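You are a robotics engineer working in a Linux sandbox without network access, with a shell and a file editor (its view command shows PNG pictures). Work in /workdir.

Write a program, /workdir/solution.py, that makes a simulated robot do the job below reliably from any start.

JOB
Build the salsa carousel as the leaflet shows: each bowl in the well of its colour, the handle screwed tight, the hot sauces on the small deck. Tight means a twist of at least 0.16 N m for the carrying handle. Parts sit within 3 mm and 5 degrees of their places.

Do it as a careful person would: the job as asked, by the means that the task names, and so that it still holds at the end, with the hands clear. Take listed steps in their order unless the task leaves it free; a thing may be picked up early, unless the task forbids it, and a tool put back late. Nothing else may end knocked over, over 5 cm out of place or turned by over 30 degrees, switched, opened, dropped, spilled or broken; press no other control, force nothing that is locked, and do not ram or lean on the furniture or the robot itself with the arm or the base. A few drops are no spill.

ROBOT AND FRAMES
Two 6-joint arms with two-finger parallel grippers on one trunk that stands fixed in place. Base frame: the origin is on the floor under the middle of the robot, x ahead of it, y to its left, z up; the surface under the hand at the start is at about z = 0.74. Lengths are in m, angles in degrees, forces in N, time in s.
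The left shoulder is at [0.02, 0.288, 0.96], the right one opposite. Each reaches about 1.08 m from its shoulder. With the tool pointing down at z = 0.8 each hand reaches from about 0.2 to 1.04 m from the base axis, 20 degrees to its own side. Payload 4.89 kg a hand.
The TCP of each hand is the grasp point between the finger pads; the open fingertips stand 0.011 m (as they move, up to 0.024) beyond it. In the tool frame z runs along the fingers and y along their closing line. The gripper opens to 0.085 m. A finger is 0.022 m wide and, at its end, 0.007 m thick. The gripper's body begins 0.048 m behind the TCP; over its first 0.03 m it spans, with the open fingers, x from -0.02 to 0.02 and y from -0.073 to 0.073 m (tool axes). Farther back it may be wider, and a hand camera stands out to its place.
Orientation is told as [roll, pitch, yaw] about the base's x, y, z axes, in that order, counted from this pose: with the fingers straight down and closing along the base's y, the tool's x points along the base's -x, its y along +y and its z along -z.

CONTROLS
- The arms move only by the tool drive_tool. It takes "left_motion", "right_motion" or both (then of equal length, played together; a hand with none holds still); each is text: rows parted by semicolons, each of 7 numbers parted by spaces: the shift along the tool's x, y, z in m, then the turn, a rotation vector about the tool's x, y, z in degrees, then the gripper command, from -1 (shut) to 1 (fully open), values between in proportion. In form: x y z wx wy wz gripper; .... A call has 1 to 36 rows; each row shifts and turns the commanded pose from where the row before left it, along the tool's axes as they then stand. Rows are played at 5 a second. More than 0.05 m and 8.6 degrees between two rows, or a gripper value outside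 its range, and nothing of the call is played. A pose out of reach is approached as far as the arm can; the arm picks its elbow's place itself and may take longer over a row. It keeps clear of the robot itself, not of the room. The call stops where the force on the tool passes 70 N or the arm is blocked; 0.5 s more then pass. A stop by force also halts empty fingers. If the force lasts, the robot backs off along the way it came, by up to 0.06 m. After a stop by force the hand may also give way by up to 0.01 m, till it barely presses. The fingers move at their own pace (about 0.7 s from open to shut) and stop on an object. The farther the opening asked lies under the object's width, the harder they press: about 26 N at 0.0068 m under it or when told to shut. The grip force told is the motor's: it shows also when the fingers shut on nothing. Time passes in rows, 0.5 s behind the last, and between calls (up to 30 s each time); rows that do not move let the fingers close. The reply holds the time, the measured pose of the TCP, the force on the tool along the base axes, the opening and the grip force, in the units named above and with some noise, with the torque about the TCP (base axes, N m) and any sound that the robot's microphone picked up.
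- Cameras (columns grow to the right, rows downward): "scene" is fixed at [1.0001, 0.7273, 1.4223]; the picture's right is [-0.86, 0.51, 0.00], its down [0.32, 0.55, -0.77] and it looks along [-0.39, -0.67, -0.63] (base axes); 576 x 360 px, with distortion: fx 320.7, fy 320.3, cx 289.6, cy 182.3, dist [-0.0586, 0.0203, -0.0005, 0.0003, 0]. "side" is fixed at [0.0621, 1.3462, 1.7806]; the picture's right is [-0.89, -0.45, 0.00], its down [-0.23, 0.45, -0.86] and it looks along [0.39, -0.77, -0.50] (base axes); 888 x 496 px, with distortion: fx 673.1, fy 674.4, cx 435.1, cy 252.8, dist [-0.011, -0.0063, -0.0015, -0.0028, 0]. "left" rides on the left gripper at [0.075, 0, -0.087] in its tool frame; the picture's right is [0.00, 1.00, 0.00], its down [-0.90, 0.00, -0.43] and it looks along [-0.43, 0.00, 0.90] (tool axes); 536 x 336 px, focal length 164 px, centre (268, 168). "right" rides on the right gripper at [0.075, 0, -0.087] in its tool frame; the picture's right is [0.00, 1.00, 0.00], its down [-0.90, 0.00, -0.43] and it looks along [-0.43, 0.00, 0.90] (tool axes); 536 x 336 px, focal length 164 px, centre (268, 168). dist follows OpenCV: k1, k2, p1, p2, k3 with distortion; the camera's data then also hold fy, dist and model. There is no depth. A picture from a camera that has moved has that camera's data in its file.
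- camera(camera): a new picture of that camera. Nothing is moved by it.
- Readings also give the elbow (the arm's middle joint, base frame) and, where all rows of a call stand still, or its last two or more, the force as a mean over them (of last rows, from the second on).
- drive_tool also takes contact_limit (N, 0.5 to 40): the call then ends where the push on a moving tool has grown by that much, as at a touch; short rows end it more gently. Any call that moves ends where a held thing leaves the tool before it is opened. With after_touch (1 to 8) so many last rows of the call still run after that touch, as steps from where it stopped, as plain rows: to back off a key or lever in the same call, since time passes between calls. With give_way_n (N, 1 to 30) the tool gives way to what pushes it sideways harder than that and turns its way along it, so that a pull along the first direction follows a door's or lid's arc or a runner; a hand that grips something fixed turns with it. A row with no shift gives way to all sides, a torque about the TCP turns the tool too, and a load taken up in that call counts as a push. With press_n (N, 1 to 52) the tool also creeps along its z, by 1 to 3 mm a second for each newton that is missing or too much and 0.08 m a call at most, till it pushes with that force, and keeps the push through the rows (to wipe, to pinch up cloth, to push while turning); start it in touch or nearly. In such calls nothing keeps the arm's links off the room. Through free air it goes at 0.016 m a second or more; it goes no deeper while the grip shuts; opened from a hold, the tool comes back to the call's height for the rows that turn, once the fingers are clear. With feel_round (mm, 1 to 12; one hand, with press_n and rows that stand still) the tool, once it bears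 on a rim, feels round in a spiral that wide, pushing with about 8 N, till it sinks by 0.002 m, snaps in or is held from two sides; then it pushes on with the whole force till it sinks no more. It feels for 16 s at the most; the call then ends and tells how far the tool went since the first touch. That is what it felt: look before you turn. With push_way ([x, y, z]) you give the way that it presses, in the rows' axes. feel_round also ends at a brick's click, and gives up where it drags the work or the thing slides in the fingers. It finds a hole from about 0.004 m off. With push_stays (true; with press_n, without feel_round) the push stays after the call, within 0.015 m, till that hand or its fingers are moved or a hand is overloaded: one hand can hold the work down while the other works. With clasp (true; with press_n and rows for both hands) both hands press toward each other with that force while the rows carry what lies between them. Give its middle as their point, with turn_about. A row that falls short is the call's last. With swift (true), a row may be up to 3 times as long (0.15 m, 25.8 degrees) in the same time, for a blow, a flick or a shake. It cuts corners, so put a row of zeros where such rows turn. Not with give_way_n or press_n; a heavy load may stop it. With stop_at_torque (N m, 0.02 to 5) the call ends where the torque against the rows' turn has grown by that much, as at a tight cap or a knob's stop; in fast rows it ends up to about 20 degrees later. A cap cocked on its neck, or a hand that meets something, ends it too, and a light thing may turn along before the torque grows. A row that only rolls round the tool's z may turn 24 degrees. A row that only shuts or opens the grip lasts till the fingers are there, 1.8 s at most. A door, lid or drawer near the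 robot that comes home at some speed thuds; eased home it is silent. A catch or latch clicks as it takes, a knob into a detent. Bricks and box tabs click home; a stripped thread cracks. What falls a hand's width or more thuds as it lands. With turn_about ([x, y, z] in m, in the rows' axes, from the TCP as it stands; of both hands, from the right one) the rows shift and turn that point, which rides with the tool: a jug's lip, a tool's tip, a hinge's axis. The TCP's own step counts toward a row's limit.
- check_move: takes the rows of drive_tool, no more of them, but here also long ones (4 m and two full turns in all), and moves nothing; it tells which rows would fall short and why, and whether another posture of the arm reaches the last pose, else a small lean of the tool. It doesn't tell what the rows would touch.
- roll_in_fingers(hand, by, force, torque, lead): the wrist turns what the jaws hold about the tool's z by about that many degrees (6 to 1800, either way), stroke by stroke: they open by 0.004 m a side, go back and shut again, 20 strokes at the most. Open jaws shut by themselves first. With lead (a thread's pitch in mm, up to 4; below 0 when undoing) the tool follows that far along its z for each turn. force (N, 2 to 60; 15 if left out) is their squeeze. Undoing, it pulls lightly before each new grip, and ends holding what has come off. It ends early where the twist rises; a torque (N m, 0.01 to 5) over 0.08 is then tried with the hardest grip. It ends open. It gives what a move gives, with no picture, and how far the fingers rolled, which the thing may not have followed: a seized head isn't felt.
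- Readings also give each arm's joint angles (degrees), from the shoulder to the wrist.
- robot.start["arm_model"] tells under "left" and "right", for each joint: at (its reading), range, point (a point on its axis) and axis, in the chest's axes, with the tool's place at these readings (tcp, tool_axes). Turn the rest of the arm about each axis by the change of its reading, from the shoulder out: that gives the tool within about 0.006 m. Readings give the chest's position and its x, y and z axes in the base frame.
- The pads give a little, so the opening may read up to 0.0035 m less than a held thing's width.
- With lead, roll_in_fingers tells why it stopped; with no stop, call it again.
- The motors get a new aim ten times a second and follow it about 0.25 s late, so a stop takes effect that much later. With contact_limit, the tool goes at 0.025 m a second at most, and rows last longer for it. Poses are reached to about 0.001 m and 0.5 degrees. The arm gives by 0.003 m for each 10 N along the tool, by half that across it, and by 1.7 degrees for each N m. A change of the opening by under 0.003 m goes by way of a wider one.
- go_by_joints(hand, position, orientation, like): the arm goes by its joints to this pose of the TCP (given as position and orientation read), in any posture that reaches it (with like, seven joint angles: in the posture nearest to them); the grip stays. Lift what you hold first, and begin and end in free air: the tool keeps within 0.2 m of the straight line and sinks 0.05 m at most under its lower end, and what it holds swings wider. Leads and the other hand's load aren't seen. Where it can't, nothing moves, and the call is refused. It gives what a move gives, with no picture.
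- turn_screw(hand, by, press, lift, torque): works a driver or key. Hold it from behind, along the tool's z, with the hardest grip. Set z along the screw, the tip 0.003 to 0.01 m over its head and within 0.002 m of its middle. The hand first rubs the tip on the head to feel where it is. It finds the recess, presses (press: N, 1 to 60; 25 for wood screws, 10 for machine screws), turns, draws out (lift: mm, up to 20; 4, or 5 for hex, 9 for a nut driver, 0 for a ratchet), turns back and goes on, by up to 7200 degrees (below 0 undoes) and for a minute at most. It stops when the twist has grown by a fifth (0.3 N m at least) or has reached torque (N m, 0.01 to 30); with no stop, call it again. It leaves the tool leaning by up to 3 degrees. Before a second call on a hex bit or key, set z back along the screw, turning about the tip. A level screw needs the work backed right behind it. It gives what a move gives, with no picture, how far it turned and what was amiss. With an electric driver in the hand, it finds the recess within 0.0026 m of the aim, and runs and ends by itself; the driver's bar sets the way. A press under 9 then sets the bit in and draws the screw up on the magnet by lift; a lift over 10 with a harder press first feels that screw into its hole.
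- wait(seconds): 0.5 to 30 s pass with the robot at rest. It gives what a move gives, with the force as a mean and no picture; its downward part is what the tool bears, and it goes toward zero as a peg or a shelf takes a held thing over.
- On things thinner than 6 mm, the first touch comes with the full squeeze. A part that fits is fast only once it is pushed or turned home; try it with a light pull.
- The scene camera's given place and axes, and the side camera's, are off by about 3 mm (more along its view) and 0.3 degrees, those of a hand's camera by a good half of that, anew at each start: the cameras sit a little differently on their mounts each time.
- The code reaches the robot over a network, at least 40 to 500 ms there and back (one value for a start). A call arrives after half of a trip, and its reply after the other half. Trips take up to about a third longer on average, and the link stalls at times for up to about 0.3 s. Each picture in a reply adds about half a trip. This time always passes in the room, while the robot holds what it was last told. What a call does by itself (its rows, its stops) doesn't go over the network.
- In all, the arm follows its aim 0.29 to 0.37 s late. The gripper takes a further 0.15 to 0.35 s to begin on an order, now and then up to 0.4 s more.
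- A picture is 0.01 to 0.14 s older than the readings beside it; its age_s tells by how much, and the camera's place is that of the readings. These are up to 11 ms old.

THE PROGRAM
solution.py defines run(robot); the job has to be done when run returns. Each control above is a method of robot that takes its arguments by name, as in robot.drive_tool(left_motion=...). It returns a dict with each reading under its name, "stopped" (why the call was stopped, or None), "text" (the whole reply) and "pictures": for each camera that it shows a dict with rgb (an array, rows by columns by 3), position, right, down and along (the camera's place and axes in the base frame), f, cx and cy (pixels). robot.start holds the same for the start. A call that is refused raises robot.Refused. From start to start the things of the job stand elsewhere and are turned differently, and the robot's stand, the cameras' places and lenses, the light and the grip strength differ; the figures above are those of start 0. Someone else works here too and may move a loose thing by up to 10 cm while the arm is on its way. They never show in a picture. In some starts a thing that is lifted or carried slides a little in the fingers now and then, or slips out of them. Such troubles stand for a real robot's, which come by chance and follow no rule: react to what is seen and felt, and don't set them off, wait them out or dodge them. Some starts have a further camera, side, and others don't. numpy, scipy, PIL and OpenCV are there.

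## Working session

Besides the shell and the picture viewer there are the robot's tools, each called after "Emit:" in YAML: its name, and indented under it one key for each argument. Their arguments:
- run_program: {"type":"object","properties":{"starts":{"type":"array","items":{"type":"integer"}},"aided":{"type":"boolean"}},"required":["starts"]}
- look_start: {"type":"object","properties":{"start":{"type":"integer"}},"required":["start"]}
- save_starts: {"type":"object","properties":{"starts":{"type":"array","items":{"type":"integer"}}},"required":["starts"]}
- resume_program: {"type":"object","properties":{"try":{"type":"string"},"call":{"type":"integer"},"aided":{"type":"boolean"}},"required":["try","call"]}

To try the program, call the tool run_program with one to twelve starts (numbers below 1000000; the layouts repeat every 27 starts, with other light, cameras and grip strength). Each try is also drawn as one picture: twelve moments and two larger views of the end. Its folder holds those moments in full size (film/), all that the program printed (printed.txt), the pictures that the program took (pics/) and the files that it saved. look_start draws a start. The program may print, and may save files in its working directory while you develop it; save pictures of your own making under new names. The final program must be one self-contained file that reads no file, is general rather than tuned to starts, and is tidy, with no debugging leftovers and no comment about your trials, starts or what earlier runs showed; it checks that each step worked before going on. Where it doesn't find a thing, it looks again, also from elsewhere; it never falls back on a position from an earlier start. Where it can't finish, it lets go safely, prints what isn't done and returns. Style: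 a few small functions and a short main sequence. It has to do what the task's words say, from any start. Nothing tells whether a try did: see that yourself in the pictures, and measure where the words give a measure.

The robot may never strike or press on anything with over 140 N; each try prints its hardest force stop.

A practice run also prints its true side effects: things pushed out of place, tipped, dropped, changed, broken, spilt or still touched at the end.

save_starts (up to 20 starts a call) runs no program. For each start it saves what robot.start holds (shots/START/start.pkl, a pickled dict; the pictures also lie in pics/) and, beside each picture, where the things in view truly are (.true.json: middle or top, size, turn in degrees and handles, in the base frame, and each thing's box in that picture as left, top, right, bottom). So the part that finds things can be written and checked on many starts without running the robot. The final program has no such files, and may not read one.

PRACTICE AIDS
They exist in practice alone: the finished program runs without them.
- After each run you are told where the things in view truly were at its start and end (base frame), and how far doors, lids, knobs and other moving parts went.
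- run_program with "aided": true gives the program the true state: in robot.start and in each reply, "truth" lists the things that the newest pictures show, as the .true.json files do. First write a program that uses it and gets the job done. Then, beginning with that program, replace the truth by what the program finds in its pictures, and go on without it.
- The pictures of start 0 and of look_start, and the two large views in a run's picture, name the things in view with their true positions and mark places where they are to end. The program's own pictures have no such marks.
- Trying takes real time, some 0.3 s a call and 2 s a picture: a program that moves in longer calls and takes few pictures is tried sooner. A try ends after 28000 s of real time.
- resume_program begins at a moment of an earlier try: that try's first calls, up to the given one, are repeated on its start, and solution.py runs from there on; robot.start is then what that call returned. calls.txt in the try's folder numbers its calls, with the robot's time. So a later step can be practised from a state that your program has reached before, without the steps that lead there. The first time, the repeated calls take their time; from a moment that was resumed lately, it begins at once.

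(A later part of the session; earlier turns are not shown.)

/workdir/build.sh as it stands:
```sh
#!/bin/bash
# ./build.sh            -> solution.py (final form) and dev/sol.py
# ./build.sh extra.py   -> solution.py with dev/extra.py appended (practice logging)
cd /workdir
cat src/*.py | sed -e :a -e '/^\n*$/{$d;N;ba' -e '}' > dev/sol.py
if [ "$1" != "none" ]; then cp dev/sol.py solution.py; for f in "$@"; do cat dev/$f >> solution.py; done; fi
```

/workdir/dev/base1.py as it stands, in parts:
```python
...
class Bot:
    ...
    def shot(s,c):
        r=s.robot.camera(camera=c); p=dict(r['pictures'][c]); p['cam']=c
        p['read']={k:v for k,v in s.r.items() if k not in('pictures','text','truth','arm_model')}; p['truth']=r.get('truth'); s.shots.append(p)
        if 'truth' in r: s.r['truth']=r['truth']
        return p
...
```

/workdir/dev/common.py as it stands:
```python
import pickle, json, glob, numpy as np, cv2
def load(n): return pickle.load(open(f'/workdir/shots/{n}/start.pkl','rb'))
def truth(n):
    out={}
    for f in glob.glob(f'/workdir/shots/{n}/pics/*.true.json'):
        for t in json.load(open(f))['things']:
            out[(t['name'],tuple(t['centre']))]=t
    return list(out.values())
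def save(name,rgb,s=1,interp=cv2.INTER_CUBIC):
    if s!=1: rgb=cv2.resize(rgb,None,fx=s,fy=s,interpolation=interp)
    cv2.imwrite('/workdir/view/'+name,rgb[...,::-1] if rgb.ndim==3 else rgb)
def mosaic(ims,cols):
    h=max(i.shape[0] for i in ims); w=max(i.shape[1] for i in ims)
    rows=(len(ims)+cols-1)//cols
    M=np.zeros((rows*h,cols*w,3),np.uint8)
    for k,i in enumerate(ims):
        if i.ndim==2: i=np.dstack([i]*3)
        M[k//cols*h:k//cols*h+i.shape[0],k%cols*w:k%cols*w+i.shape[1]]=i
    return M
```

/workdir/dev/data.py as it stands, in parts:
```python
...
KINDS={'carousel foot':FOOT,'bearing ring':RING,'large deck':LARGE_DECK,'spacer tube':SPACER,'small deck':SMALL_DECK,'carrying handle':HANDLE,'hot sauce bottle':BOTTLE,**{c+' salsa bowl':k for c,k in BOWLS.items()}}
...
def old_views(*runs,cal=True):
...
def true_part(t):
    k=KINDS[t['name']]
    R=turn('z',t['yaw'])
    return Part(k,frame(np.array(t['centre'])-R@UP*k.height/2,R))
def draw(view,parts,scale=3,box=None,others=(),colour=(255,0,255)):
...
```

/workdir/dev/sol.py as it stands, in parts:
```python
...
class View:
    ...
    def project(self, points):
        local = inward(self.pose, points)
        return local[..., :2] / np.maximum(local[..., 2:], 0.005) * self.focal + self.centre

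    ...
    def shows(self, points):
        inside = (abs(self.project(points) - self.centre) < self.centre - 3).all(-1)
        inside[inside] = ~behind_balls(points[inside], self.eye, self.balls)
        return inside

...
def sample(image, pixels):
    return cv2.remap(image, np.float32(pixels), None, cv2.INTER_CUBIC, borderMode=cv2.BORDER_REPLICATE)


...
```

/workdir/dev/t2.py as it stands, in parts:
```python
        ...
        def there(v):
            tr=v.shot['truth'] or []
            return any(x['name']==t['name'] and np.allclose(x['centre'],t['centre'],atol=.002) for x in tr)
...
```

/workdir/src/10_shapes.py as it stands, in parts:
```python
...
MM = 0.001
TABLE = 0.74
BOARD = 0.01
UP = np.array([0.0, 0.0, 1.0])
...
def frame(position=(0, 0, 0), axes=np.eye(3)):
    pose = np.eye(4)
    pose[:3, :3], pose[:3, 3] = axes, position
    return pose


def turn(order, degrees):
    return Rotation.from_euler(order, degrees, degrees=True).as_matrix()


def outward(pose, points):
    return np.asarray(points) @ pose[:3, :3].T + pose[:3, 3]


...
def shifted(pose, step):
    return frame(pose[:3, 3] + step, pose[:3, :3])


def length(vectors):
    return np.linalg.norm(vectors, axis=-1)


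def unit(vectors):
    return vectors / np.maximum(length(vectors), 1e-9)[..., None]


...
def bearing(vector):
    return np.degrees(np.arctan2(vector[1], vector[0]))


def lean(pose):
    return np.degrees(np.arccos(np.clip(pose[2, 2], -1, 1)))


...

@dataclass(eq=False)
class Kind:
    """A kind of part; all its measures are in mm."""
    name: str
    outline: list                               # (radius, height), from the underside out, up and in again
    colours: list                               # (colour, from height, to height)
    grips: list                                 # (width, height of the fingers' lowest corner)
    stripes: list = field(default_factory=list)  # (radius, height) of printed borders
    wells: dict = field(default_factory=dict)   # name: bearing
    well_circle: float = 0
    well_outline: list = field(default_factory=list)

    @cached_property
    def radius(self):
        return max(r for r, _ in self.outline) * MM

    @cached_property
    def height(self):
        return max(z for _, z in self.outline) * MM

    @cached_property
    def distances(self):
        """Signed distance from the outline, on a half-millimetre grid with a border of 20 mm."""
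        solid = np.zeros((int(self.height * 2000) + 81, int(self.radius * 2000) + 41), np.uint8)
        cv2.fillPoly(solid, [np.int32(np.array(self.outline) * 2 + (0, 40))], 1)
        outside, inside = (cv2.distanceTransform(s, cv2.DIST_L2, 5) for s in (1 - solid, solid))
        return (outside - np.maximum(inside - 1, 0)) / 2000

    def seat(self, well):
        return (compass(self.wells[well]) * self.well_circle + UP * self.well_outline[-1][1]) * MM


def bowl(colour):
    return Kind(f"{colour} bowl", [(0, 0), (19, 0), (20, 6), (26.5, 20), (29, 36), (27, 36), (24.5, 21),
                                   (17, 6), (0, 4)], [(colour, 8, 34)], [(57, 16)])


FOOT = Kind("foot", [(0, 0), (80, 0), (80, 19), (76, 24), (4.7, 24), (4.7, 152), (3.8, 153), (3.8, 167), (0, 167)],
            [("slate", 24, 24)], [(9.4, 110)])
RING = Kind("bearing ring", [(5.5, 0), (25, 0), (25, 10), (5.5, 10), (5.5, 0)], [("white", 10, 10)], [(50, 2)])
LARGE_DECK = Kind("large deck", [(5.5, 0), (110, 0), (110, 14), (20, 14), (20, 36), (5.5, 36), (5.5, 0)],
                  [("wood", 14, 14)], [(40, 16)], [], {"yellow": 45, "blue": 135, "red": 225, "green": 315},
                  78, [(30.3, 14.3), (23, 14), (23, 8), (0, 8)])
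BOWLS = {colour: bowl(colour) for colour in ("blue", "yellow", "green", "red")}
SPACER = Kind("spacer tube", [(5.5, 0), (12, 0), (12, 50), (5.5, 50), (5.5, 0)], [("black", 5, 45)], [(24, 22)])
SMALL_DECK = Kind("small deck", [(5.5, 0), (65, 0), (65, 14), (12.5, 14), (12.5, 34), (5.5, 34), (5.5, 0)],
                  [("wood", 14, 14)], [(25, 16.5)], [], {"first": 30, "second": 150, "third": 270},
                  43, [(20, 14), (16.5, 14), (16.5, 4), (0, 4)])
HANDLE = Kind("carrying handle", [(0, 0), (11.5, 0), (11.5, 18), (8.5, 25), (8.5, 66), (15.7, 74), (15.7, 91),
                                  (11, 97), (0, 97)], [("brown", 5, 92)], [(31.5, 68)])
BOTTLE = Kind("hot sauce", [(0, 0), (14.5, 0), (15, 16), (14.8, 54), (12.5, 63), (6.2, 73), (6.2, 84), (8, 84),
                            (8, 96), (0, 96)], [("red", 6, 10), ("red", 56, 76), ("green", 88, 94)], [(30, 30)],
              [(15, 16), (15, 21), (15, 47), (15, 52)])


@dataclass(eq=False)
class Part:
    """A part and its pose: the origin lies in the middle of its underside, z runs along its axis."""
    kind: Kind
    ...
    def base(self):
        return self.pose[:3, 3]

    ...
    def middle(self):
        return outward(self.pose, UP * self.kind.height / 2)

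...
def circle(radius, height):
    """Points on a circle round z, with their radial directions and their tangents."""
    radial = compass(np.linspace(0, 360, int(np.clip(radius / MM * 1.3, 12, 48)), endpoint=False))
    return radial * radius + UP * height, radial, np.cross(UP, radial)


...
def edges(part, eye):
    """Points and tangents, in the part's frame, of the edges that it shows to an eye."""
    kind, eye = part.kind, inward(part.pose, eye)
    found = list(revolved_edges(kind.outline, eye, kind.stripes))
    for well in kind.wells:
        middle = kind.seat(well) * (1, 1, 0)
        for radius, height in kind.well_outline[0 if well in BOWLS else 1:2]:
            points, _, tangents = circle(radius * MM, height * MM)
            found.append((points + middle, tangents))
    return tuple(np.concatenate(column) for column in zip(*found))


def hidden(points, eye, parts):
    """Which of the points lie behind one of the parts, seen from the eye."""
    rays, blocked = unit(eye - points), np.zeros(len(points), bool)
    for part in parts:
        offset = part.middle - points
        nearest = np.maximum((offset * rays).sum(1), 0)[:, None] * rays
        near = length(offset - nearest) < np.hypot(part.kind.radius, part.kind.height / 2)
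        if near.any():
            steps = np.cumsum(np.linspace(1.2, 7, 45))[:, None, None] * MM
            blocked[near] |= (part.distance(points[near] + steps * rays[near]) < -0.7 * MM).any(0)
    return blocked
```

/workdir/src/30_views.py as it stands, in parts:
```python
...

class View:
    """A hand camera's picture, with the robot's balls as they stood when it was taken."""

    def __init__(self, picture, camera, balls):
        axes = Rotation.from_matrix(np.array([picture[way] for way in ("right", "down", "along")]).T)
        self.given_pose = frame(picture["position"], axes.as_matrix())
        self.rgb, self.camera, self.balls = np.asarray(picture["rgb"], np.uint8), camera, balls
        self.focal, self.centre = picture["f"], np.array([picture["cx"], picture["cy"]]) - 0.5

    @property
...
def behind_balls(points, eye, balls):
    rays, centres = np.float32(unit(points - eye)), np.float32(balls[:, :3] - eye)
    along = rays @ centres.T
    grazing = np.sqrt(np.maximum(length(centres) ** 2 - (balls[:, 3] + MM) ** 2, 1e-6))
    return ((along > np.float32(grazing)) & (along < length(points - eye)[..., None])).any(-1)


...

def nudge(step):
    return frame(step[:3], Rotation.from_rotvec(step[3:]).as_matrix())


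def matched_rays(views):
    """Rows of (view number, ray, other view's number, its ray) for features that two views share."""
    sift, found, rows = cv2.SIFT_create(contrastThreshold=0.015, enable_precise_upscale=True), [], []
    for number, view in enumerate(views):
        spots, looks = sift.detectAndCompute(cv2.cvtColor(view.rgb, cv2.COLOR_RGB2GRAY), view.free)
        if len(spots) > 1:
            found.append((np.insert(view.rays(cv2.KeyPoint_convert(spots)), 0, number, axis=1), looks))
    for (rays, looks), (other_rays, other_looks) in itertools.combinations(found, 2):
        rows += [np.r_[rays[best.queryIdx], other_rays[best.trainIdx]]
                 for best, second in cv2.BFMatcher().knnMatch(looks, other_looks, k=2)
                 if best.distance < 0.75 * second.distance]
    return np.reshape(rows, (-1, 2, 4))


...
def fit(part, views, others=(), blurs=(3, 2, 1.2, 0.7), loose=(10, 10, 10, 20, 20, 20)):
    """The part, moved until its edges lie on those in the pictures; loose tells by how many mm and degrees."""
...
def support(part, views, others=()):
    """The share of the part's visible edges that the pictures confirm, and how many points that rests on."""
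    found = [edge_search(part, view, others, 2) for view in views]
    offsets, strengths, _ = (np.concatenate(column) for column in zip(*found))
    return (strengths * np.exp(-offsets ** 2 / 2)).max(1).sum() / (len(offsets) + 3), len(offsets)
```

View /workdir/view/a.png

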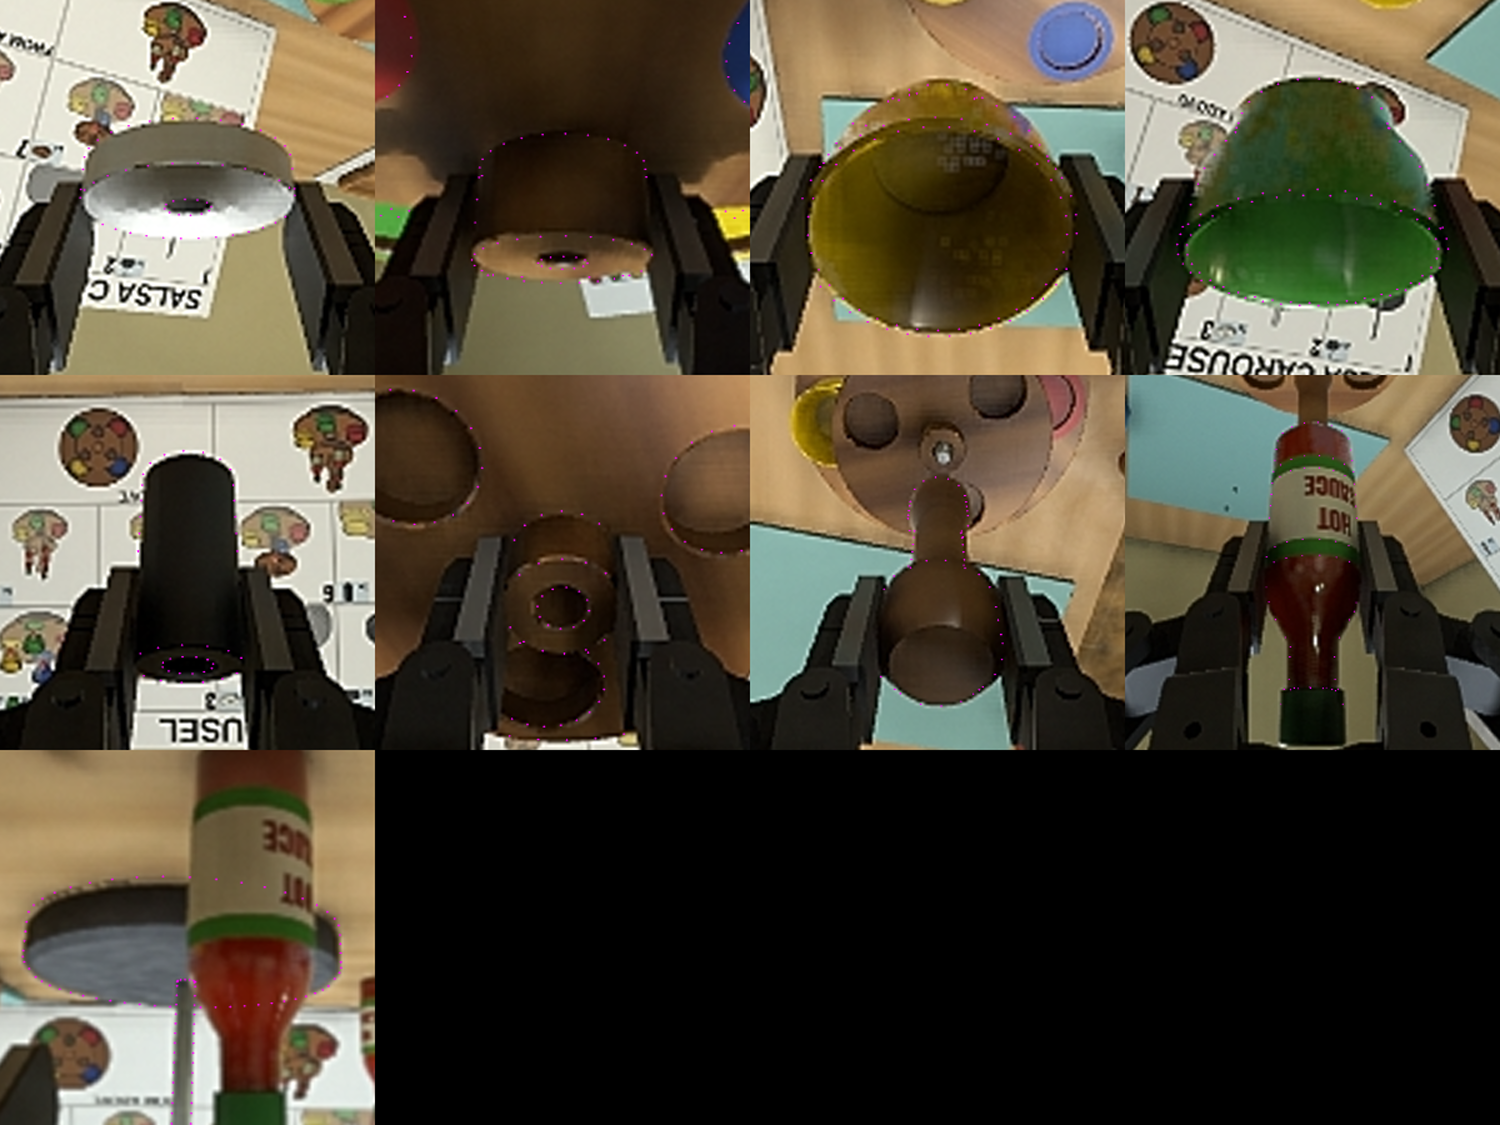

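```bash
cd /workdir && python3 - <<'EOF'
p='/workdir/src/10_shapes.py'
s=open(p).read()
s=s.replace("(20, 6), (26.5, 20), (29, 36), (27, 36), (24.5, 21),","(20, 6), (26.3, 20), (28.4, 36), (26.6, 36), (24.5, 21),").replace("(17, 6), (0, 4)]","(17.5, 5), (0, 5)]")
open(p,'w').write(s)
EOF
./build.sh none; cd dev; cat > t4.py <<'EOF'
from data import *
for n in range(27):
    s=load(n); T={t['name']:t for t in truth(n)}
    print(n,np.array(s['left_position']),np.array(s['right_position']),s['left_orientation'][2],'front %.2f right %.2f'%(T['bowl board']['centre'][0]-.21,T['bowl board']['centre'][1]-.33))
from collections import defaultdict
C=defaultdict(list)
for n in (28,30,32,35,36,37,40,44,45,46,49,51):
    V,cams=old_views(f'007_start{n}')
    TT={t['name']:t for t in truth(n%27)}
    fx,ry=TT['bowl board']['centre'][0]-.21,TT['bowl board']['centre'][1]-.33
    g=np.stack(np.meshgrid(np.arange(fx+.03,fx+.4,.01),np.arange(ry+.05,ry+1.15,.01),[TABLE]),-1).reshape(-1,3)
    def cols(v,pts):
        pts=pts[v.shows(pts)]
        return np.float32(sample(v.rgb,v.project(pts)[None])[0]) if len(pts) else np.zeros((0,3))
    for c in cams.values():
        a=np.concatenate([cols(v,g) for v in V if v.camera is c]); a=a[(a[:,0]>1.15*a[:,1])&(a[:,1]>1.15*a[:,2])]
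        c.table_colour=np.median(a,0)
    print(n,[c.table_colour for c in cams.values()])
    T=[t for t in truth(n%27) if t['name'] in KINDS and t['tilt']<40]
    P=[true_part(t) for t in T]
    for p in P:
        vs=sorted([v for v in V if v.shows(p.middle[None])[0]],key=lambda v:length(v.eye-p.middle))[:8]
        if not vs: continue
        k=p.kind
        jobs={FOOT:[('slate',50,22)],RING:[('ring',15,10)],LARGE_DECK:[('ldeck',35,14)],SMALL_DECK:[('sdeck',22,14)],SPACER:[('black',4,25)],HANDLE:[('brown',4,80),('shaft',2,40)],BOTTLE:[('sauce',3,62),('cap',2,91),('label',4,30)]}.get(k,[(k.name,19,25)])
        jobs=[(a,circle(r*MM,z*MM)[0]) for a,r,z in jobs]+[('well '+w,circle(.015,.003)[0]+k.seat(w)) for w in k.wells if w in BOWLS]
        for nm,pts in jobs:
            a=np.concatenate([cols(v,outward(p.pose,pts))/v.camera.table_colour for v in vs])
            if len(a): C[nm].append(np.log(a+.1).mean(0)-np.log(1.1))
    for nm,pt in(('board',np.array(TT['deck board']['centre'])+(-.1,-.1,0)),('floor',np.array([fx-.04,ry+.3,TABLE])),('wall',np.array([fx+.3,ry-.05,TABLE])),('paper',np.array([fx+.45,ry+.55,TABLE+.05]))):
        a=np.concatenate([cols(v,circle(.01,0)[0]+pt)/v.camera.table_colour for v in V]); 
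        if len(a): C[nm].append(np.log(a+.1).mean(0)-np.log(1.1))
for nm,a in C.items():
    a=np.array(a); f=np.c_[a.mean(1),a[:,0]-a[:,1],a[:,2]-a[:,1]]
    print('%-12s'%nm,len(a),'med',np.median(f,0),'lo',np.percentile(f,8,0),'hi',np.percentile(f,92,0))
EOF
python3 t4.py
```

```text
0 [0.54 0.13 1.02] [ 0.58 -0.35  1.04] 0.0 front 0.50 right -0.73
1 [0.56 0.03 1.05] [ 0.39 -0.49  1.07] 0.0 front 0.40 right -0.73Traceback (most recent call last):
  File "/workdir/dev/t4.py", line 4, in <module>
    print(n,np.array(s['left_position']),np.array(s['right_position']),s['left_orientation'][2],'front %.2f right %.2f'%(T['bowl board']['centre'][0]-.21,T['bowl board']['centre'][1]-.33))
                                                                                                                         ~^^^^^^^^^^^^^^
KeyError: 'bowl board'
```

```bash
cd /workdir/dev; cat >> data.py <<'EOF'
def corner(n):
    T={t['name']:t for t in truth(n%27)}
    if 'bowl board' not in T: return np.nan,np.nan
    return T['bowl board']['centre'][0]-.21,T['bowl board']['centre'][1]-.33
EOF
sed -i "s/'front %.2f right %.2f'%(.*$/'front %.2f right %.2f'%corner(n))/; s/fx,ry=TT.*/fx,ry=corner(n)\n    if np.isnan(fx) or 'deck board' not in TT: continue/" t4.py; python3 t4.py
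```

```text
0 [0.54 0.13 1.02] [ 0.58 -0.35  1.04] 0.0 front 0.50 right -0.73
1 [0.56 0.03 1.05] [ 0.39 -0.49  1.07] 0.0 front 0.40 right -0.73
2 [0.56 0.02 1.08] [ 0.46 -0.44  1.1 ] 0.0 front nan right nan
3 [0.63 0.05 1.01] [ 0.61 -0.36  1.04] 0.0 front 0.43 right -0.65
4 [0.6  0.13 1.05] [ 0.52 -0.37  1.07] 0.0 front 0.40 right -0.63
5 [0.6  0.04 1.01] [ 0.45 -0.42  0.99] 0.0 front 0.55 right -0.68
6 [0.55 0.12 1.02] [ 0.65 -0.4   1.02] 0.0 front 0.60 right -0.63
7 [0.61 0.07 1.  ] [ 0.54 -0.35  1.07] 0.0 front 0.49 right -0.56
8 [ 0.56 -0.02  1.07] [ 0.42 -0.49  1.08] 0.0 front nan right nan
9 [0.55 0.09 1.01] [ 0.45 -0.34  1.01] 0.0 front 0.50 right -0.63
10 [0.63 0.12 1.02] [ 0.45 -0.33  1.07] 0.0 front 0.50 right -0.63
11 [0.56 0.06 1.08] [ 0.46 -0.32  1.01] 0.0 front 0.45 right -0.58
12 [0.54 0.14 1.04] [ 0.47 -0.31  0.99] 0.0 front 0.54 right -0.58
13 [0.55 0.11 1.06] [ 0.51 -0.35  1.06] 0.0 front 0.60 right -0.63
14 [0.63 0.14 1.03] [ 0.59 -0.29  1.02] 0.0 front 0.50 right -0.58
15 [0.55 0.1  1.06] [ 0.56 -0.4   0.99] 0.0 front 0.44 right -0.67
16 [0.55 0.09 1.04] [ 0.45 -0.42  1.01] 0.0 front 0.40 right -0.63
17 [0.59 0.07 1.  ] [ 0.51 -0.57  1.06] 0.0 front 0.49 right -0.73
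18 [0.65 0.02 1.  ] [ 0.54 -0.37  1.  ] 0.0 front 0.45 right -0.63
19 [0.54 0.16 1.07] [ 0.43 -0.36  1.  ] 0.0 front 0.50 right -0.58
20 [0.64 0.1  0.99] [ 0.51 -0.33  1.01] 0.0 front 0.45 right -0.63
21 [0.54 0.14 1.02] [ 0.5  -0.25  1.  ] 0.0 front 0.45 right -0.58
22 [0.55 0.12 1.04] [ 0.45 -0.33  1.02] 0.0 front 0.45 right -0.58
23 [0.56 0.31 1.06] [ 0.53 -0.17  1.05] 0.0 front 0.55 right -0.58
24 [0.63 0.25 1.03] [ 0.47 -0.3   1.03] 0.0 front 0.50 right -0.58
25 [0.54 0.13 1.  ] [ 0.64 -0.25  1.05] 0.0 front 0.60 right -0.63
26 [0.55 0.09 0.99] [ 0.48 -0.43  1.07] 0.0 front 0.50 right -0.73
28 [array([141., 111.,  77.], dtype=float32), array([124.,  98.,  65.], dtype=float32)]
30 [array([204., 155., 104.], dtype=float32), array([175., 128.,  80.], dtype=float32)]
32 [array([188., 151.,  95.], dtype=float32), array([166., 125.,  78.], dtype=float32)]
36 [array([161., 123.,  74.], dtype=float32), array([152., 117.,  73.], dtype=float32)]
37 [array([144., 114.,  78.], dtype=float32), array([109.,  83.,  54.], dtype=float32)]
44 [array([133., 100.,  63.], dtype=float32), array([162., 119.,  74.], dtype=float32)]
45 [array([160., 125.,  83.], dtype=float32), array([164., 125.,  80.], dtype=float32)]
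46 [array([188., 149., 100.], dtype=float32), array([205., 166., 110.], dtype=float32)]
49 [array([150., 116.,  77.], dtype=float32), array([128.,  99.,  63.], dtype=float32)]
51 [array([159., 125.,  86.], dtype=float32), array([140., 106.,  69.], dtype=float32)]
slate        10 med [-0.38 -0.21  0.35] lo [-0.47 -0.23  0.33] hi [-0.25 -0.19  0.38]
ring         10 med [ 0.49 -0.23  0.36] lo [ 0.27 -0.24  0.28] hi [ 0.58 -0.2   0.38]
ldeck        10 med [-0.21  0.09 -0.03] lo [-0.27  0.06 -0.08] hi [-0.14  0.11 -0.  ]
well yellow  10 med [-0.03 -0.08 -0.79] lo [-0.12 -0.09 -1.1 ] hi [ 0.02 -0.07 -0.63]
well blue    10 med [-0.31 -0.49  0.9 ] lo [-0.36 -0.56  0.86] hi [-0.24 -0.43  1.02]
well red     10 med [-0.4   0.7   0.25] lo [-0.49  0.59  0.22] hi [-0.32  0.79  0.28]
well green   10 med [-0.3  -0.7  -0.35] lo [-0.38 -0.73 -0.44] hi [-0.2  -0.65 -0.26]
sdeck        10 med [-0.28  0.11 -0.06] lo [-0.39  0.07 -0.14] hi [-0.13  0.13 -0.  ]
red bowl     10 med [-1.05  0.93  0.11] lo [-1.18  0.84  0.07] hi [-0.9   1.04  0.17]
green bowl   10 med [-1.04 -0.79 -0.72] lo [-1.17 -0.88 -0.82] hi [-0.89 -0.74 -0.57]
yellow bowl  10 med [-0.66 -0.02 -1.48] lo [-0.75 -0.04 -1.58] hi [-0.56  0.01 -1.31]
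blue bowl    10 med [-0.88 -0.62  0.97] lo [-1.09 -0.68  0.92] hi [-0.77 -0.54  1.03]
sauce        26 med [-0.78  0.36 -0.17] lo [-0.99  0.13 -0.26] hi [-0.49  0.62 -0.06]
cap          26 med [-0.35 -0.62 -0.13] lo [-0.44 -0.71 -0.25] hi [-0.17 -0.56 -0.03]
label        26 med [-0.58  0.26 -0.19] lo [-0.94  0.   -0.32] hi [-0.21  0.5  -0.02]
brown        8 med [-0.39  0.11 -0.13] lo [-0.58  0.07 -0.24] hi [-0.26  0.16 -0.07]
shaft        8 med [-0.66  0.08 -0.19] lo [-0.71  0.06 -0.24] hi [-0.42  0.11 -0.09]
board        10 med [ 0.19 -0.47  0.33] lo [ 0.11 -0.49  0.31] hi [ 0.26 -0.42  0.36]
floor        10 med [-0.47 -0.08  0.03] lo [-0.58 -0.1  -0.05] hi [-0.35 -0.06  0.05]
wall         10 med [-0.18 -0.12 -0.01] lo [-0.36 -0.14 -0.05] hi [-0.13 -0.09  0.01]
paper        10 med [ 0.08 -0.16  0.31] lo [-0.41 -0.22 -0.05] hi [0.51 0.02 0.37]
black        7 med [-1.08 -0.17  0.16] lo [-1.24 -0.29  0.1 ] hi [-0.85 -0.06  0.29]
```

```bash
cd /workdir && python3 - <<'EOF'
p='/workdir/src/10_shapes.py'
s=open(p).read()
a=s.index("@dataclass(eq=False)\nclass Kind"); b=s.index("    @cached_property\n    def radius")
s=s[:a]+'''@dataclass(eq=False)
class Kind:
    """A kind of part; all its measures are in mm."""
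    name: str
    outline: list       # (radius, height), from the underside out, up and in again
    colours: list       # (colour, radius, height) of circles that show that colour from most sides
    grips: list         # (width, height of the fingers' lowest corner)
    leans: tuple        # the angles from upright at which it may rest
    stripes: tuple = ()  # (radius, height) of printed borders
    wells: dict = field(default_factory=dict)  # name: bearing
    well_circle: float = 0
    well_outline: tuple = ()

'''+s[b:]
a=s.index("def bowl(colour)"); b=s.index("@dataclass(eq=False)\nclass Part")
s=s[:a]+'''def bowl(colour):
    outline = [(0, 0), (19, 0), (20, 6), (26.3, 20), (28.4, 36), (26.6, 36), (24.5, 21), (17.5, 5), (0, 5)]
    return Kind(f"{colour} bowl", outline, [(colour, 21, 27)], [(57, 16)], (0, 22, 75, 180))


FOOT = Kind("foot", [(0, 0), (80, 0), (80, 19), (76, 24), (4.7, 24), (4.7, 152), (3.8, 153), (3.8, 167), (0, 167)],
            [("slate", 65, 20), ("slate", 30, 20)], [], (0,))
RING = Kind("bearing ring", [(5.5, 0), (25, 0), (25, 10), (5.5, 10), (5.5, 0)],
            [("white", 16, 10)], [(50, 2)], (0, 16))
LARGE_DECK = Kind("large deck", [(5.5, 0), (110, 0), (109.5, 14), (20, 14), (20, 36), (5.5, 36), (5.5, 0)],
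                  [("wood", 36, 14)], [(40, 16)], (0,), (), {"yellow": 45, "blue": 135, "red": 225, "green": 315},
                  78, ((30.3, 14.3), (23, 14), (0, 8)))
BOWLS = {colour: bowl(colour) for colour in ("blue", "yellow", "green", "red")}
SPACER = Kind("spacer tube", [(5.5, 0), (12, 0), (12, 50), (5.5, 50), (5.5, 0)],
              [("black", 6, 12), ("black", 6, 40)], [(24, 22)], (0, 90))
SMALL_DECK = Kind("small deck", [(5.5, 0), (65, 0), (65, 14), (12.5, 14), (12.5, 34), (5.5, 34), (5.5, 0)],
                  [("wood", 24, 14), ("wood", 56, 14)], [(25, 16.5)], (0,), (),
                  {"first": 30, "second": 150, "third": 270}, 43, ((16.5, 14), (0, 4)))
HANDLE = Kind("carrying handle", [(0, 0), (11.8, 0), (11.8, 18), (8.7, 25), (8.7, 66), (15.8, 74), (15.8, 91),
                                  (11.7, 97), (0, 97)], [("brown", 3, 35), ("brown", 8, 82)], [(31.5, 68)], (0, 87))
BOTTLE = Kind("hot sauce", [(0, 0), (14.7, 0), (15, 16), (14.8, 54), (12.5, 63), (6.2, 73), (6.2, 84), (8, 84),
                            (8, 96), (0, 96)], [("red", 9, 60), ("green", 3, 91)], [(30, 30)], (0, 90),
              ((15, 16), (15, 21), (15, 47), (15, 52)))


'''+s[b:]
s=s.replace("kind.well_outline[0 if well in BOWLS else 1:2]","kind.well_outline[:-1]")
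s=s.replace('''def hidden(points''','''def patches(part):
    """Yields (colour, points) for the part's coloured areas."""
    for colour, radius, height in part.kind.colours:
        yield colour, outward(part.pose, circle(radius * MM, height * MM)[0][::2])
    for colour in part.kind.wells.keys() & BOWLS.keys():
        yield colour, outward(part.pose, part.kind.seat(colour) + circle(0.012, 0.003)[0][::3])


def shell(part):
    """Points all over the part's surface."""
    corners = np.array(part.kind.outline) * MM
    rings = [np.linspace(a, b, int(length(b - a) / 0.015) + 1, endpoint=False) for a, b in zip(corners, corners[1:])]
    return outward(part.pose, np.concatenate([circle(*ring)[0] for ring in np.concatenate(rings)]))


def hidden(points''')
open(p,'w').write(s)

p='/workdir/src/30_views.py'
s=open(p).read()
s=s.replace('''class View:
''','''# Brightness, red over green and blue over green, as logarithms counted from the table's wood.
TONES = {"table": (0, 0, 0), "wood": (-0.08, 0.1, -0.05), "brown": (-0.16, 0.1, -0.15), "white": (0.14, -0.23, 0.35),
         "slate": (-0.13, -0.21, 0.35), "black": (-0.5, -0.13, 0.2), "red": (-0.3, 0.9, 0.12),
         "green": (-0.2, -0.75, -0.45), "yellow": (-0.15, -0.04, -1.3), "blue": (-0.25, -0.6, 0.97)}


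class View:
''')
s=s.replace('''    @cached_property
    def free(self):
        """1 where the picture shows the room, 0 where it shows the robot."""
        rows, columns = self.rgb.shape[:2]
        pixels = np.stack(np.meshgrid(np.arange(1.5, columns, 4), np.arange(1.5, rows, 4)), -1)
        covered = behind_balls(outward(self.pose, self.rays(pixels)), self.eye, self.balls)
        return cv2.resize(cv2.erode(np.uint8(~covered), None), (columns, rows), interpolation=cv2.INTER_NEAREST)
''','''    @cached_property
    def worth(self):
        """For each pixel: 0 where it shows the robot, else the more the steeper it looks down."""
        rows, columns = self.rgb.shape[:2]
        pixels = np.stack(np.meshgrid(np.arange(1.5, columns, 4), np.arange(1.5, rows, 4)), -1)
        rays = self.rays(pixels) @ self.pose[:3, :3].T
        worth = np.clip(-rays[..., 2], 0, 1) ** 6 * ~behind_balls(self.eye + rays, self.eye, self.balls)
        return cv2.resize(cv2.erode(np.float32(worth), None), (columns, rows))

    def tones(self, rgb):
        mix = np.float32([[0.11, 0.11, 0.11], [1, -1, 0], [0, -1, 1]])
        return np.log(rgb / np.float32(1.1 * self.camera.table_colour) + np.float32(0.09)) @ mix.T
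''')
s=s.replace("view.free)","np.uint8(view.worth > 0))")
s=s.replace('''def nudge(step)''','''def likeness(tones, colour):
    miss = tones - np.float32(TONES[colour])
    return np.maximum(1 - np.einsum("...i,...i", miss, miss) / np.float32(0.75 * length(TONES[colour]) + 0.08) ** 2, 0)


def nudge(step)''')
open(p,'w').write(s)
EOF
cat > src/40_search.py <<'EOF'
# ---------------------------------------------------------------- finding things

class Mosaic:
    """Pictures laid over one another on level planes; they agree on what lies in that plane."""
    CORNER, CELL, SHAPE, LAYER = np.array([0.25, -0.85]), 0.003, (400, 540), 0.005

    def __init__(self, views):
        self.views, self.layers = views, {}
        self.tones = [view.tones(cv2.GaussianBlur(np.float32(view.rgb), (0, 0), 0.7)) for view in views]

    def place(self, cell):
        return np.insert(self.CORNER + np.asarray(cell) * self.CELL, 2, 0, axis=-1)

    def layer(self, look, level):
        """The mean likeness to a colour, or for "edges" the mean edge direction as a doubled angle."""
        if (look, level) not in self.layers:
            total = np.zeros(self.SHAPE, np.complex64 if look == "edges" else np.float32)
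            weight = np.full(self.SHAPE, 0.01, np.float32)
            for view, tones in zip(self.views, self.tones):
                window, (tones, worth) = self.flatten(view, TABLE + level * self.LAYER, tones, view.worth)
                total[window] += worth * (edge_directions(tones) if look == "edges" else likeness(tones, look))
                weight[window] += worth
            self.layers[look, level] = total / weight
        return self.layers[look, level]

    def flatten(self, view, height, *images, size=280):
        first = np.clip(np.int32((view.eye[:2] - self.CORNER) / self.CELL) - size // 2, 0, np.subtract(self.SHAPE, size))
        lens = np.c_[np.eye(3, 2) * view.focal, np.append(view.centre, 1)]
        plane = np.c_[(0, self.CELL, 0), (self.CELL, 0, 0), self.place(first) + UP * height - view.eye]
        flat = [cv2.warpPerspective(image, lens @ view.pose[:3, :3].T @ plane, (size, size),
                                    flags=cv2.INTER_LINEAR | cv2.WARP_INVERSE_MAP) for image in images]
        return tuple(slice(start, start + size) for start in first), flat

    def mean_at(self, look, points, factors):
        """For each cell: the mean of a look over these points, shifted to that cell."""
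        total, every = np.zeros(np.prod(self.SHAPE), np.float32), len(points) // 70 + 1
        for point, factor in zip(points[::every], factors[::every]):
            values = self.layer(look, round((point[2] - TABLE) / self.LAYER)).ravel()
            values = (values * factor).real if look == "edges" else values
            cut = int(np.round(point[:2] / self.CELL) @ (self.SHAPE[1], 1)) % len(total)
            total[:len(total) - cut] += values[cut:]
            total[len(total) - cut:] += values[:cut]
        return total.reshape(self.SHAPE) / len(points[::every])

    def match(self, points, tangents, areas):
        """For each cell: how well these edges and coloured areas fit when shifted there."""
        outline = self.mean_at("edges", points, -np.complex64(tangents[:, 0] - 1j * tangents[:, 1]) ** 2)
        colour = np.mean([self.mean_at(colour, spots, spots) for colour, spots in areas], 0)
        return np.maximum(outline, 0) * (colour + 0.15)

    def peaks(self, poses, pattern, count=1):
        """The poses, shifted over the table, at which pattern(pose) fits best."""
        best, which = np.zeros(self.SHAPE, np.float32), np.zeros(self.SHAPE, int)
        for number, pose in enumerate(poses):
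            score = self.match(*pattern(pose))
            which[score > best], best = number, np.maximum(best, score)
        cells = np.argwhere((best >= cv2.dilate(best, np.ones((9, 9)))) & (best > 0.25 * best.max()))
        cells = sorted(map(tuple, cells), key=lambda cell: -best[cell])[:count]
        return [shifted(poses[which[cell]], self.place(cell)) for cell in cells]


def edge_directions(tones):
    by_x, by_y = (cv2.Sobel(tones, -1, *order, scale=1 / 8) for order in ((0, 1), (1, 0)))
    weights = np.float32([9, 1, 0.5])
    doubled = (by_x * by_x - by_y * by_y) @ weights + np.complex64(2j) * ((by_x * by_y) @ weights)
    return doubled / (abs(doubled) + np.float32(0.03 ** 2))


def sheet_pattern(pose, size, colour):
    """The edges and colour of a rectangle that spans size from the pose's origin along its x and y."""
    corners = np.array([(0, 0, 0), (1, 0, 0), (1, 1, 0), (0, 1, 0), (0, 0, 0)]) * (*size, 0)
    rim = np.concatenate([np.linspace(a, b, 19)[1:-1] for a, b in zip(corners, corners[1:])])
    tangents = np.repeat(unit(np.diff(corners, axis=0)), 17, axis=0)
    inside = outward(pose, rim + 0.012 * np.cross(UP, tangents))
    low = inside[:, 2] < TABLE + 0.11
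    return outward(pose, rim)[low], tangents[low] @ pose[:3, :3].T, [(colour, inside[low])]


def part_pattern(part):
    eye = part.middle + (0.001, 0, 1)
    points, tangents = edges(part, eye)
    seen = ~hidden(outward(part.pose, points), eye, [part])
    return outward(part.pose, points[seen]), tangents[seen] @ part.pose[:3, :3].T, patches(part)


def resting_poses(kind, floors):
    for tip in kind.leans:
        step = 360 if tip % 180 == 0 and not kind.wells else 15 if kind.wells or tip > 80 else 45
        for spin in range(0, 360, step):
            part = Part(kind, frame(axes=turn("yz", (tip, spin))))
            origin = -part.middle * (1, 1, 0) - UP * shell(part)[:, 2].min()
            yield from (shifted(part.pose, origin + UP * floor) for floor in floors)


def best_views(part, views, count=8):
    points = shell(part)[::9]
    worth = [view.shows(points).mean() / length(view.eye - part.middle) ** 2 for view in views]
    return [views[number] for number in np.argsort(worth)[::-1][:count]]


def colour_support(part, views, others):
    scores = []
    for colour, points in patches(part):
        seen = [(view, points[view.shows(points) & ~hidden(points, view.eye, others)]) for view in views]
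        tones = [view.tones(sample(view.rgb, view.project(spots)[None])[0]) for view, spots in seen if len(spots)]
        scores += [likeness(np.concatenate(tones), colour).mean()] if tones else []
    return np.mean(scores) if scores else 0.0


EOF
./build.sh none; cd dev; cat >> data.py <<'EOF'
def balance(cams,V):
    for c in cams.values():
        a=np.concatenate([np.float32(v.rgb[::4,::4][v.worth[::4,::4]>.3]) for v in V if v.camera is c]); a=a[(a[:,0]>1.15*a[:,1])&(a[:,1]>1.15*a[:,2])]
        c.table_colour=np.median(a[a.sum(1)>np.percentile(a.sum(1),30)],0)
EOF
cat > t5.py <<'EOF'
from data import *
import time,sys
for n in map(int,sys.argv[1:]):
    V,cams=old_views(f'007_start{n}'); balance(cams,V)
    t0=time.time(); M=Mosaic(V)
    tb=M.peaks([frame((0,0,TABLE))],lambda p:sheet_pattern(p,(.8,1.2),'table'))[0]
    lf=M.peaks([frame((0,0,TABLE),turn('yz',(-63,a))) for a in range(-10,11,2)],lambda p:sheet_pattern(p,(.297,.42),'white'))[0]
    print(n,[c.table_colour for c in cams.values()],'table',tb[:2,3],np.array(corner(n)),'leaflet',lf[:2,3],'%.0f'%bearing(lf[:3,0]),'%.1fs'%(time.time()-t0))
    T=[t for t in truth(n%27) if t['name'] in KINDS]
    for k in dict.fromkeys(KINDS.values()):
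        t0=time.time(); seeds=M.peaks(list(resting_poses(k,(TABLE,TABLE+BOARD))),lambda p:part_pattern(Part(k,p)),7 if k is BOTTLE else 4); t1=time.time(); out=''
        for s in seeds:
            p=Part(k,s); vs=best_views(p,V); q=fit(p,vs)
            d=min([length(q.middle-t['centre']) for t in T if KINDS[t['name']] is k]+[9])
            out+=' | %s %.2f %.2f %3.0f %3.0f'%('**%.1f'%(d*1000) if d<.009 else '~~~~~' if d<.05 else '     ',support(q,vs)[0],colour_support(q,vs,[]),lean(q.pose),(shell(q)[:,2].min()-TABLE)*1000)
        print('  %-10s %.0f+%.0fs'%(k.name[:10],t1-t0,time.time()-t1),out)
    print(len(M.layers))
save('a.png',mosaic([np.uint8(255*abs(M.layer(*a))) for a in(('edges',0),('edges',3),('table',0),('white',2))],2))
EOF
python3 t5.py 28 35 30
```

```text
28 [array([148., 121.,  87.], dtype=float32), array([136., 111.,  79.], dtype=float32)] table [ 0.4  -0.73] [ 0.4  -0.73] leaflet [ 0.8  -0.33] -6 1.3s
  foot       1+0s  | **1.2 0.73 0.95   0   0
  bearing ri 0+0s  | **0.8 0.87 0.96   0  -1 |       0.16 0.92  10 -11 |       0.23 0.96  17 -11
  large deck 1+0s  | **0.5 0.74 0.79   0   9
  spacer tub 1+0s  | **1.2 0.67 0.74  88  -1 |       0.11 0.33   9   2 |       0.36 0.19   5  15 |       0.29 0.50  92  -6
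  small deck 0+0s  | **0.6 0.79 0.50   0  10 |       0.22 0.42   2   8 |       0.18 0.46  10   7 |       0.21 0.39   2   9
  carrying h 1+0s  | **1.0 0.81 0.47   0  10 |       0.21 0.85   3  19 |       0.36 0.81  77 -17 |       0.28 0.88  92  16
  hot sauce  2+0s  | **0.2 0.72 0.64   0  10 | **0.5 0.68 0.54   0  -1 | **0.2 0.80 0.50   0  -0
  blue bowl  1+0s  | **0.6 0.70 0.86   1   0 |       0.56 0.76  13 -19 |       0.30 0.79  25 -15 |       0.33 0.77  12  -9
  yellow bow 1+0s  | **1.1 0.69 0.55   1  -1 |       0.65 0.61   1 -13 |       0.66 0.10   2  10
  green bowl 1+0s  |       0.53 0.73   9 -17 | **1.0 0.66 0.32   2  10
  red bowl   1+0s  | **0.5 0.72 0.58   2  10 |       0.48 0.70   6 -16
104
35 [array([163., 131.,  97.], dtype=float32), array([166., 128.,  92.], dtype=float32)] table [ 0.5  -0.74] [nan nan] leaflet [ 0.93 -0.27] 2 1.3s
  foot       1+0s  | **1.1 0.67 0.97   0  -0
  bearing ri 0+0s  | **0.6 0.79 0.98   0  -0 |       0.24 0.96  18   1 |       0.27 0.96  12 -10 |       0.36 0.96  47 -20
  large deck 1+0s  | **0.5 0.81 0.78   0   9
  spacer tub 1+0s  | **1.0 0.76 0.66   0  10 |       0.31 0.22   4  19 |       0.10 0.28  10  -4 |       0.29 0.16   4  21
  small deck 0+0s  | **1.1 0.76 0.64   0  11 |       0.10 0.41   6  -1 |       0.14 0.48  16  -2 | ~~~~~ 0.25 0.41   9   5
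  carrying h 1+0s  |       0.38 0.65  99 -13 |       0.43 0.68  83  -9 |       0.05 0.90   1  -6 |       0.17 0.60   4   3
  hot sauce  2+0s  | **0.7 0.70 0.54   0   0 | **1.0 0.67 0.49   0   1 | **0.9 0.66 0.54  90   0 |       0.16 0.16  10  -5 |       0.15 0.22   8   6
  blue bowl  1+0s  | **1.4 0.67 0.89   3   0 |       0.58 0.78   3 -15 |       0.32 0.77   4  -7 |       0.39 0.76  10  -9
  yellow bow 1+0s  | **1.5 0.67 0.50   5   7 |       0.64 0.53   8 -13 |       0.57 0.16  20   1 |       0.53 0.18  13 -18
  green bowl 1+0s  |       0.53 0.72  13 -18 | **1.7 0.57 0.67  20   1
  red bowl   1+0s  |       0.48 0.67  13 -10 | **0.9 0.69 0.57   4   9
104
30 [array([208., 161., 112.], dtype=float32), array([177., 133.,  88.], dtype=float32)] table [ 0.45 -0.68] [ 0.43 -0.65] leaflet [ 0.86 -0.25] -2 1.3s
  foot       1+0s  | **0.5 0.70 0.86   0  -0
  bearing ri 0+0s  | **0.9 0.91 0.97   0  -1 |       0.34 0.15  40   1 |       0.27 0.97  13 -13 |       0.42 0.14   9  19
  large deck 1+0s  | **0.7 0.77 0.78   0   9
  spacer tub 1+0s  | **0.6 0.90 0.71   0   9 |       0.11 0.53   2  11 |       0.12 0.45  17  10 |       0.07 0.33   9   8
  small deck 0+0s  | **0.5 0.83 0.47   0  10 |       0.15 0.60  18  -8 |       0.24 0.37   8   5 | ~~~~~ 0.25 0.34  18  -6
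  carrying h 1+0s  | **0.6 0.69 0.66  86  -2 |       0.14 0.64   3   0 |       0.20 0.81   3   3 |       0.09 0.93  11  13
  hot sauce  2+0s  | **0.5 0.69 0.57   0   9 | **0.6 0.75 0.47   0  -1 | **0.7 0.74 0.52   0  -1
  blue bowl  1+0s  | **1.0 0.70 0.90   3  10 |       0.55 0.74   7 -18 |       0.33 0.79  25 -15 |       0.38 0.76  12  -9
  yellow bow 1+0s  | **2.9 0.72 0.60  25  -2 |       0.63 0.56   8 -16 |       0.66 0.15   1  10 |       0.53 0.13  14 -18
  green bowl 1+0s  | **0.8 0.66 0.46   1  10 |       0.53 0.68  13 -19
  red bowl   1+0s  | **1.0 0.67 0.65   3  -1 |       0.45 0.65   6 -23
104
```

View /workdir/view/a.png

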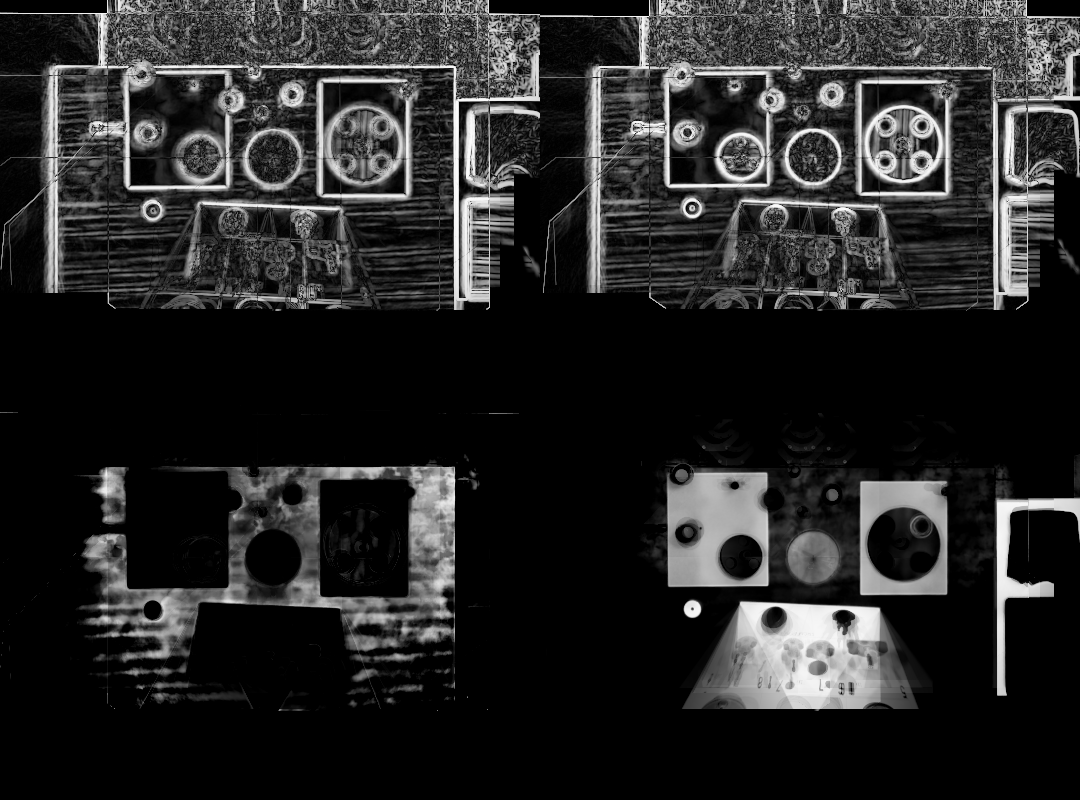

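```bash
cd /workdir/dev; cat > t1.py <<'EOF'
from data import *
ims=[]
for n in (35,32,40,49):
    V,cams=old_views(f'007_start{n}'); balance(cams,V)
    t=[t for v in V for t in v.shot['truth'] if 'handle' in t['name']]
    print({tuple(x['centre']) for x in t},t[0]['tilt'])
    p=true_part(t[0]); vs=best_views(p,V); q=fit(p,vs); print(support(q,vs),colour_support(q,vs,[]),(q.middle-p.middle)*1000,[round(support(q,[v])[0],2) for v in vs])
    M=Mosaic(V); sc=M.match(*part_pattern(Part(HANDLE,frame(p.base*UP)))); c=np.int32((p.base[:2]-M.CORNER)/M.CELL); print(sc[c[0]-2:c[0]+3,c[1]-2:c[1]+3].max(),sc.max())
    ims+=[draw(v,[q],5,(p.middle,.08)) for v in vs[:4]]+[cv2.resize(np.uint8(sc/sc.max()*255)[:300],(300,200),interpolation=cv2.INTER_AREA)]
save('a.png',mosaic(ims,5),.8)
EOF
python3 t1.py
```

```text
{(0.522, -0.432, 0.788)} 0
(np.float64(0.6149921816776925), 433) 0.5047715 [-0.08 -0.52  1.75] [np.float64(0.33), np.float64(0.63), np.float64(0.66), np.float64(0.6), np.float64(0.5), np.float64(0.53), np.float64(0.7), np.float64(0.66)]
0.33118674 0.36949462
{(0.921, -0.474, 0.798)} 0
(np.float64(0.7694049769507465), 519) 0.56224585 [0.47 0.5  0.86] [np.float64(0.73), np.float64(0.72), np.float64(0.71), np.float64(0.73), np.float64(0.78), np.float64(0.77), np.float64(0.79), np.float64(0.69)]
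0.4618149 0.4618149
{(0.761, -0.345, 0.798)} 0
(np.float64(0.8105174686070242), 510) 0.67817825 [ 0.49 -0.67  1.01] [np.float64(0.73), np.float64(0.83), np.float64(0.75), np.float64(0.79), np.float64(0.81), np.float64(0.79), np.float64(0.79), np.float64(0.76)]
0.6034976 0.6034976
{(0.71, -0.336, 0.798)} 0
(np.float64(0.7829879308520152), 501) 0.69685745 [-0.63  0.08  1.65] [np.float64(0.75), np.float64(0.77), np.float64(0.8), np.float64(0.75), np.float64(0.77), np.float64(0.75), np.float64(0.69), np.float64(0.75)]
0.5572529 0.5572529
```

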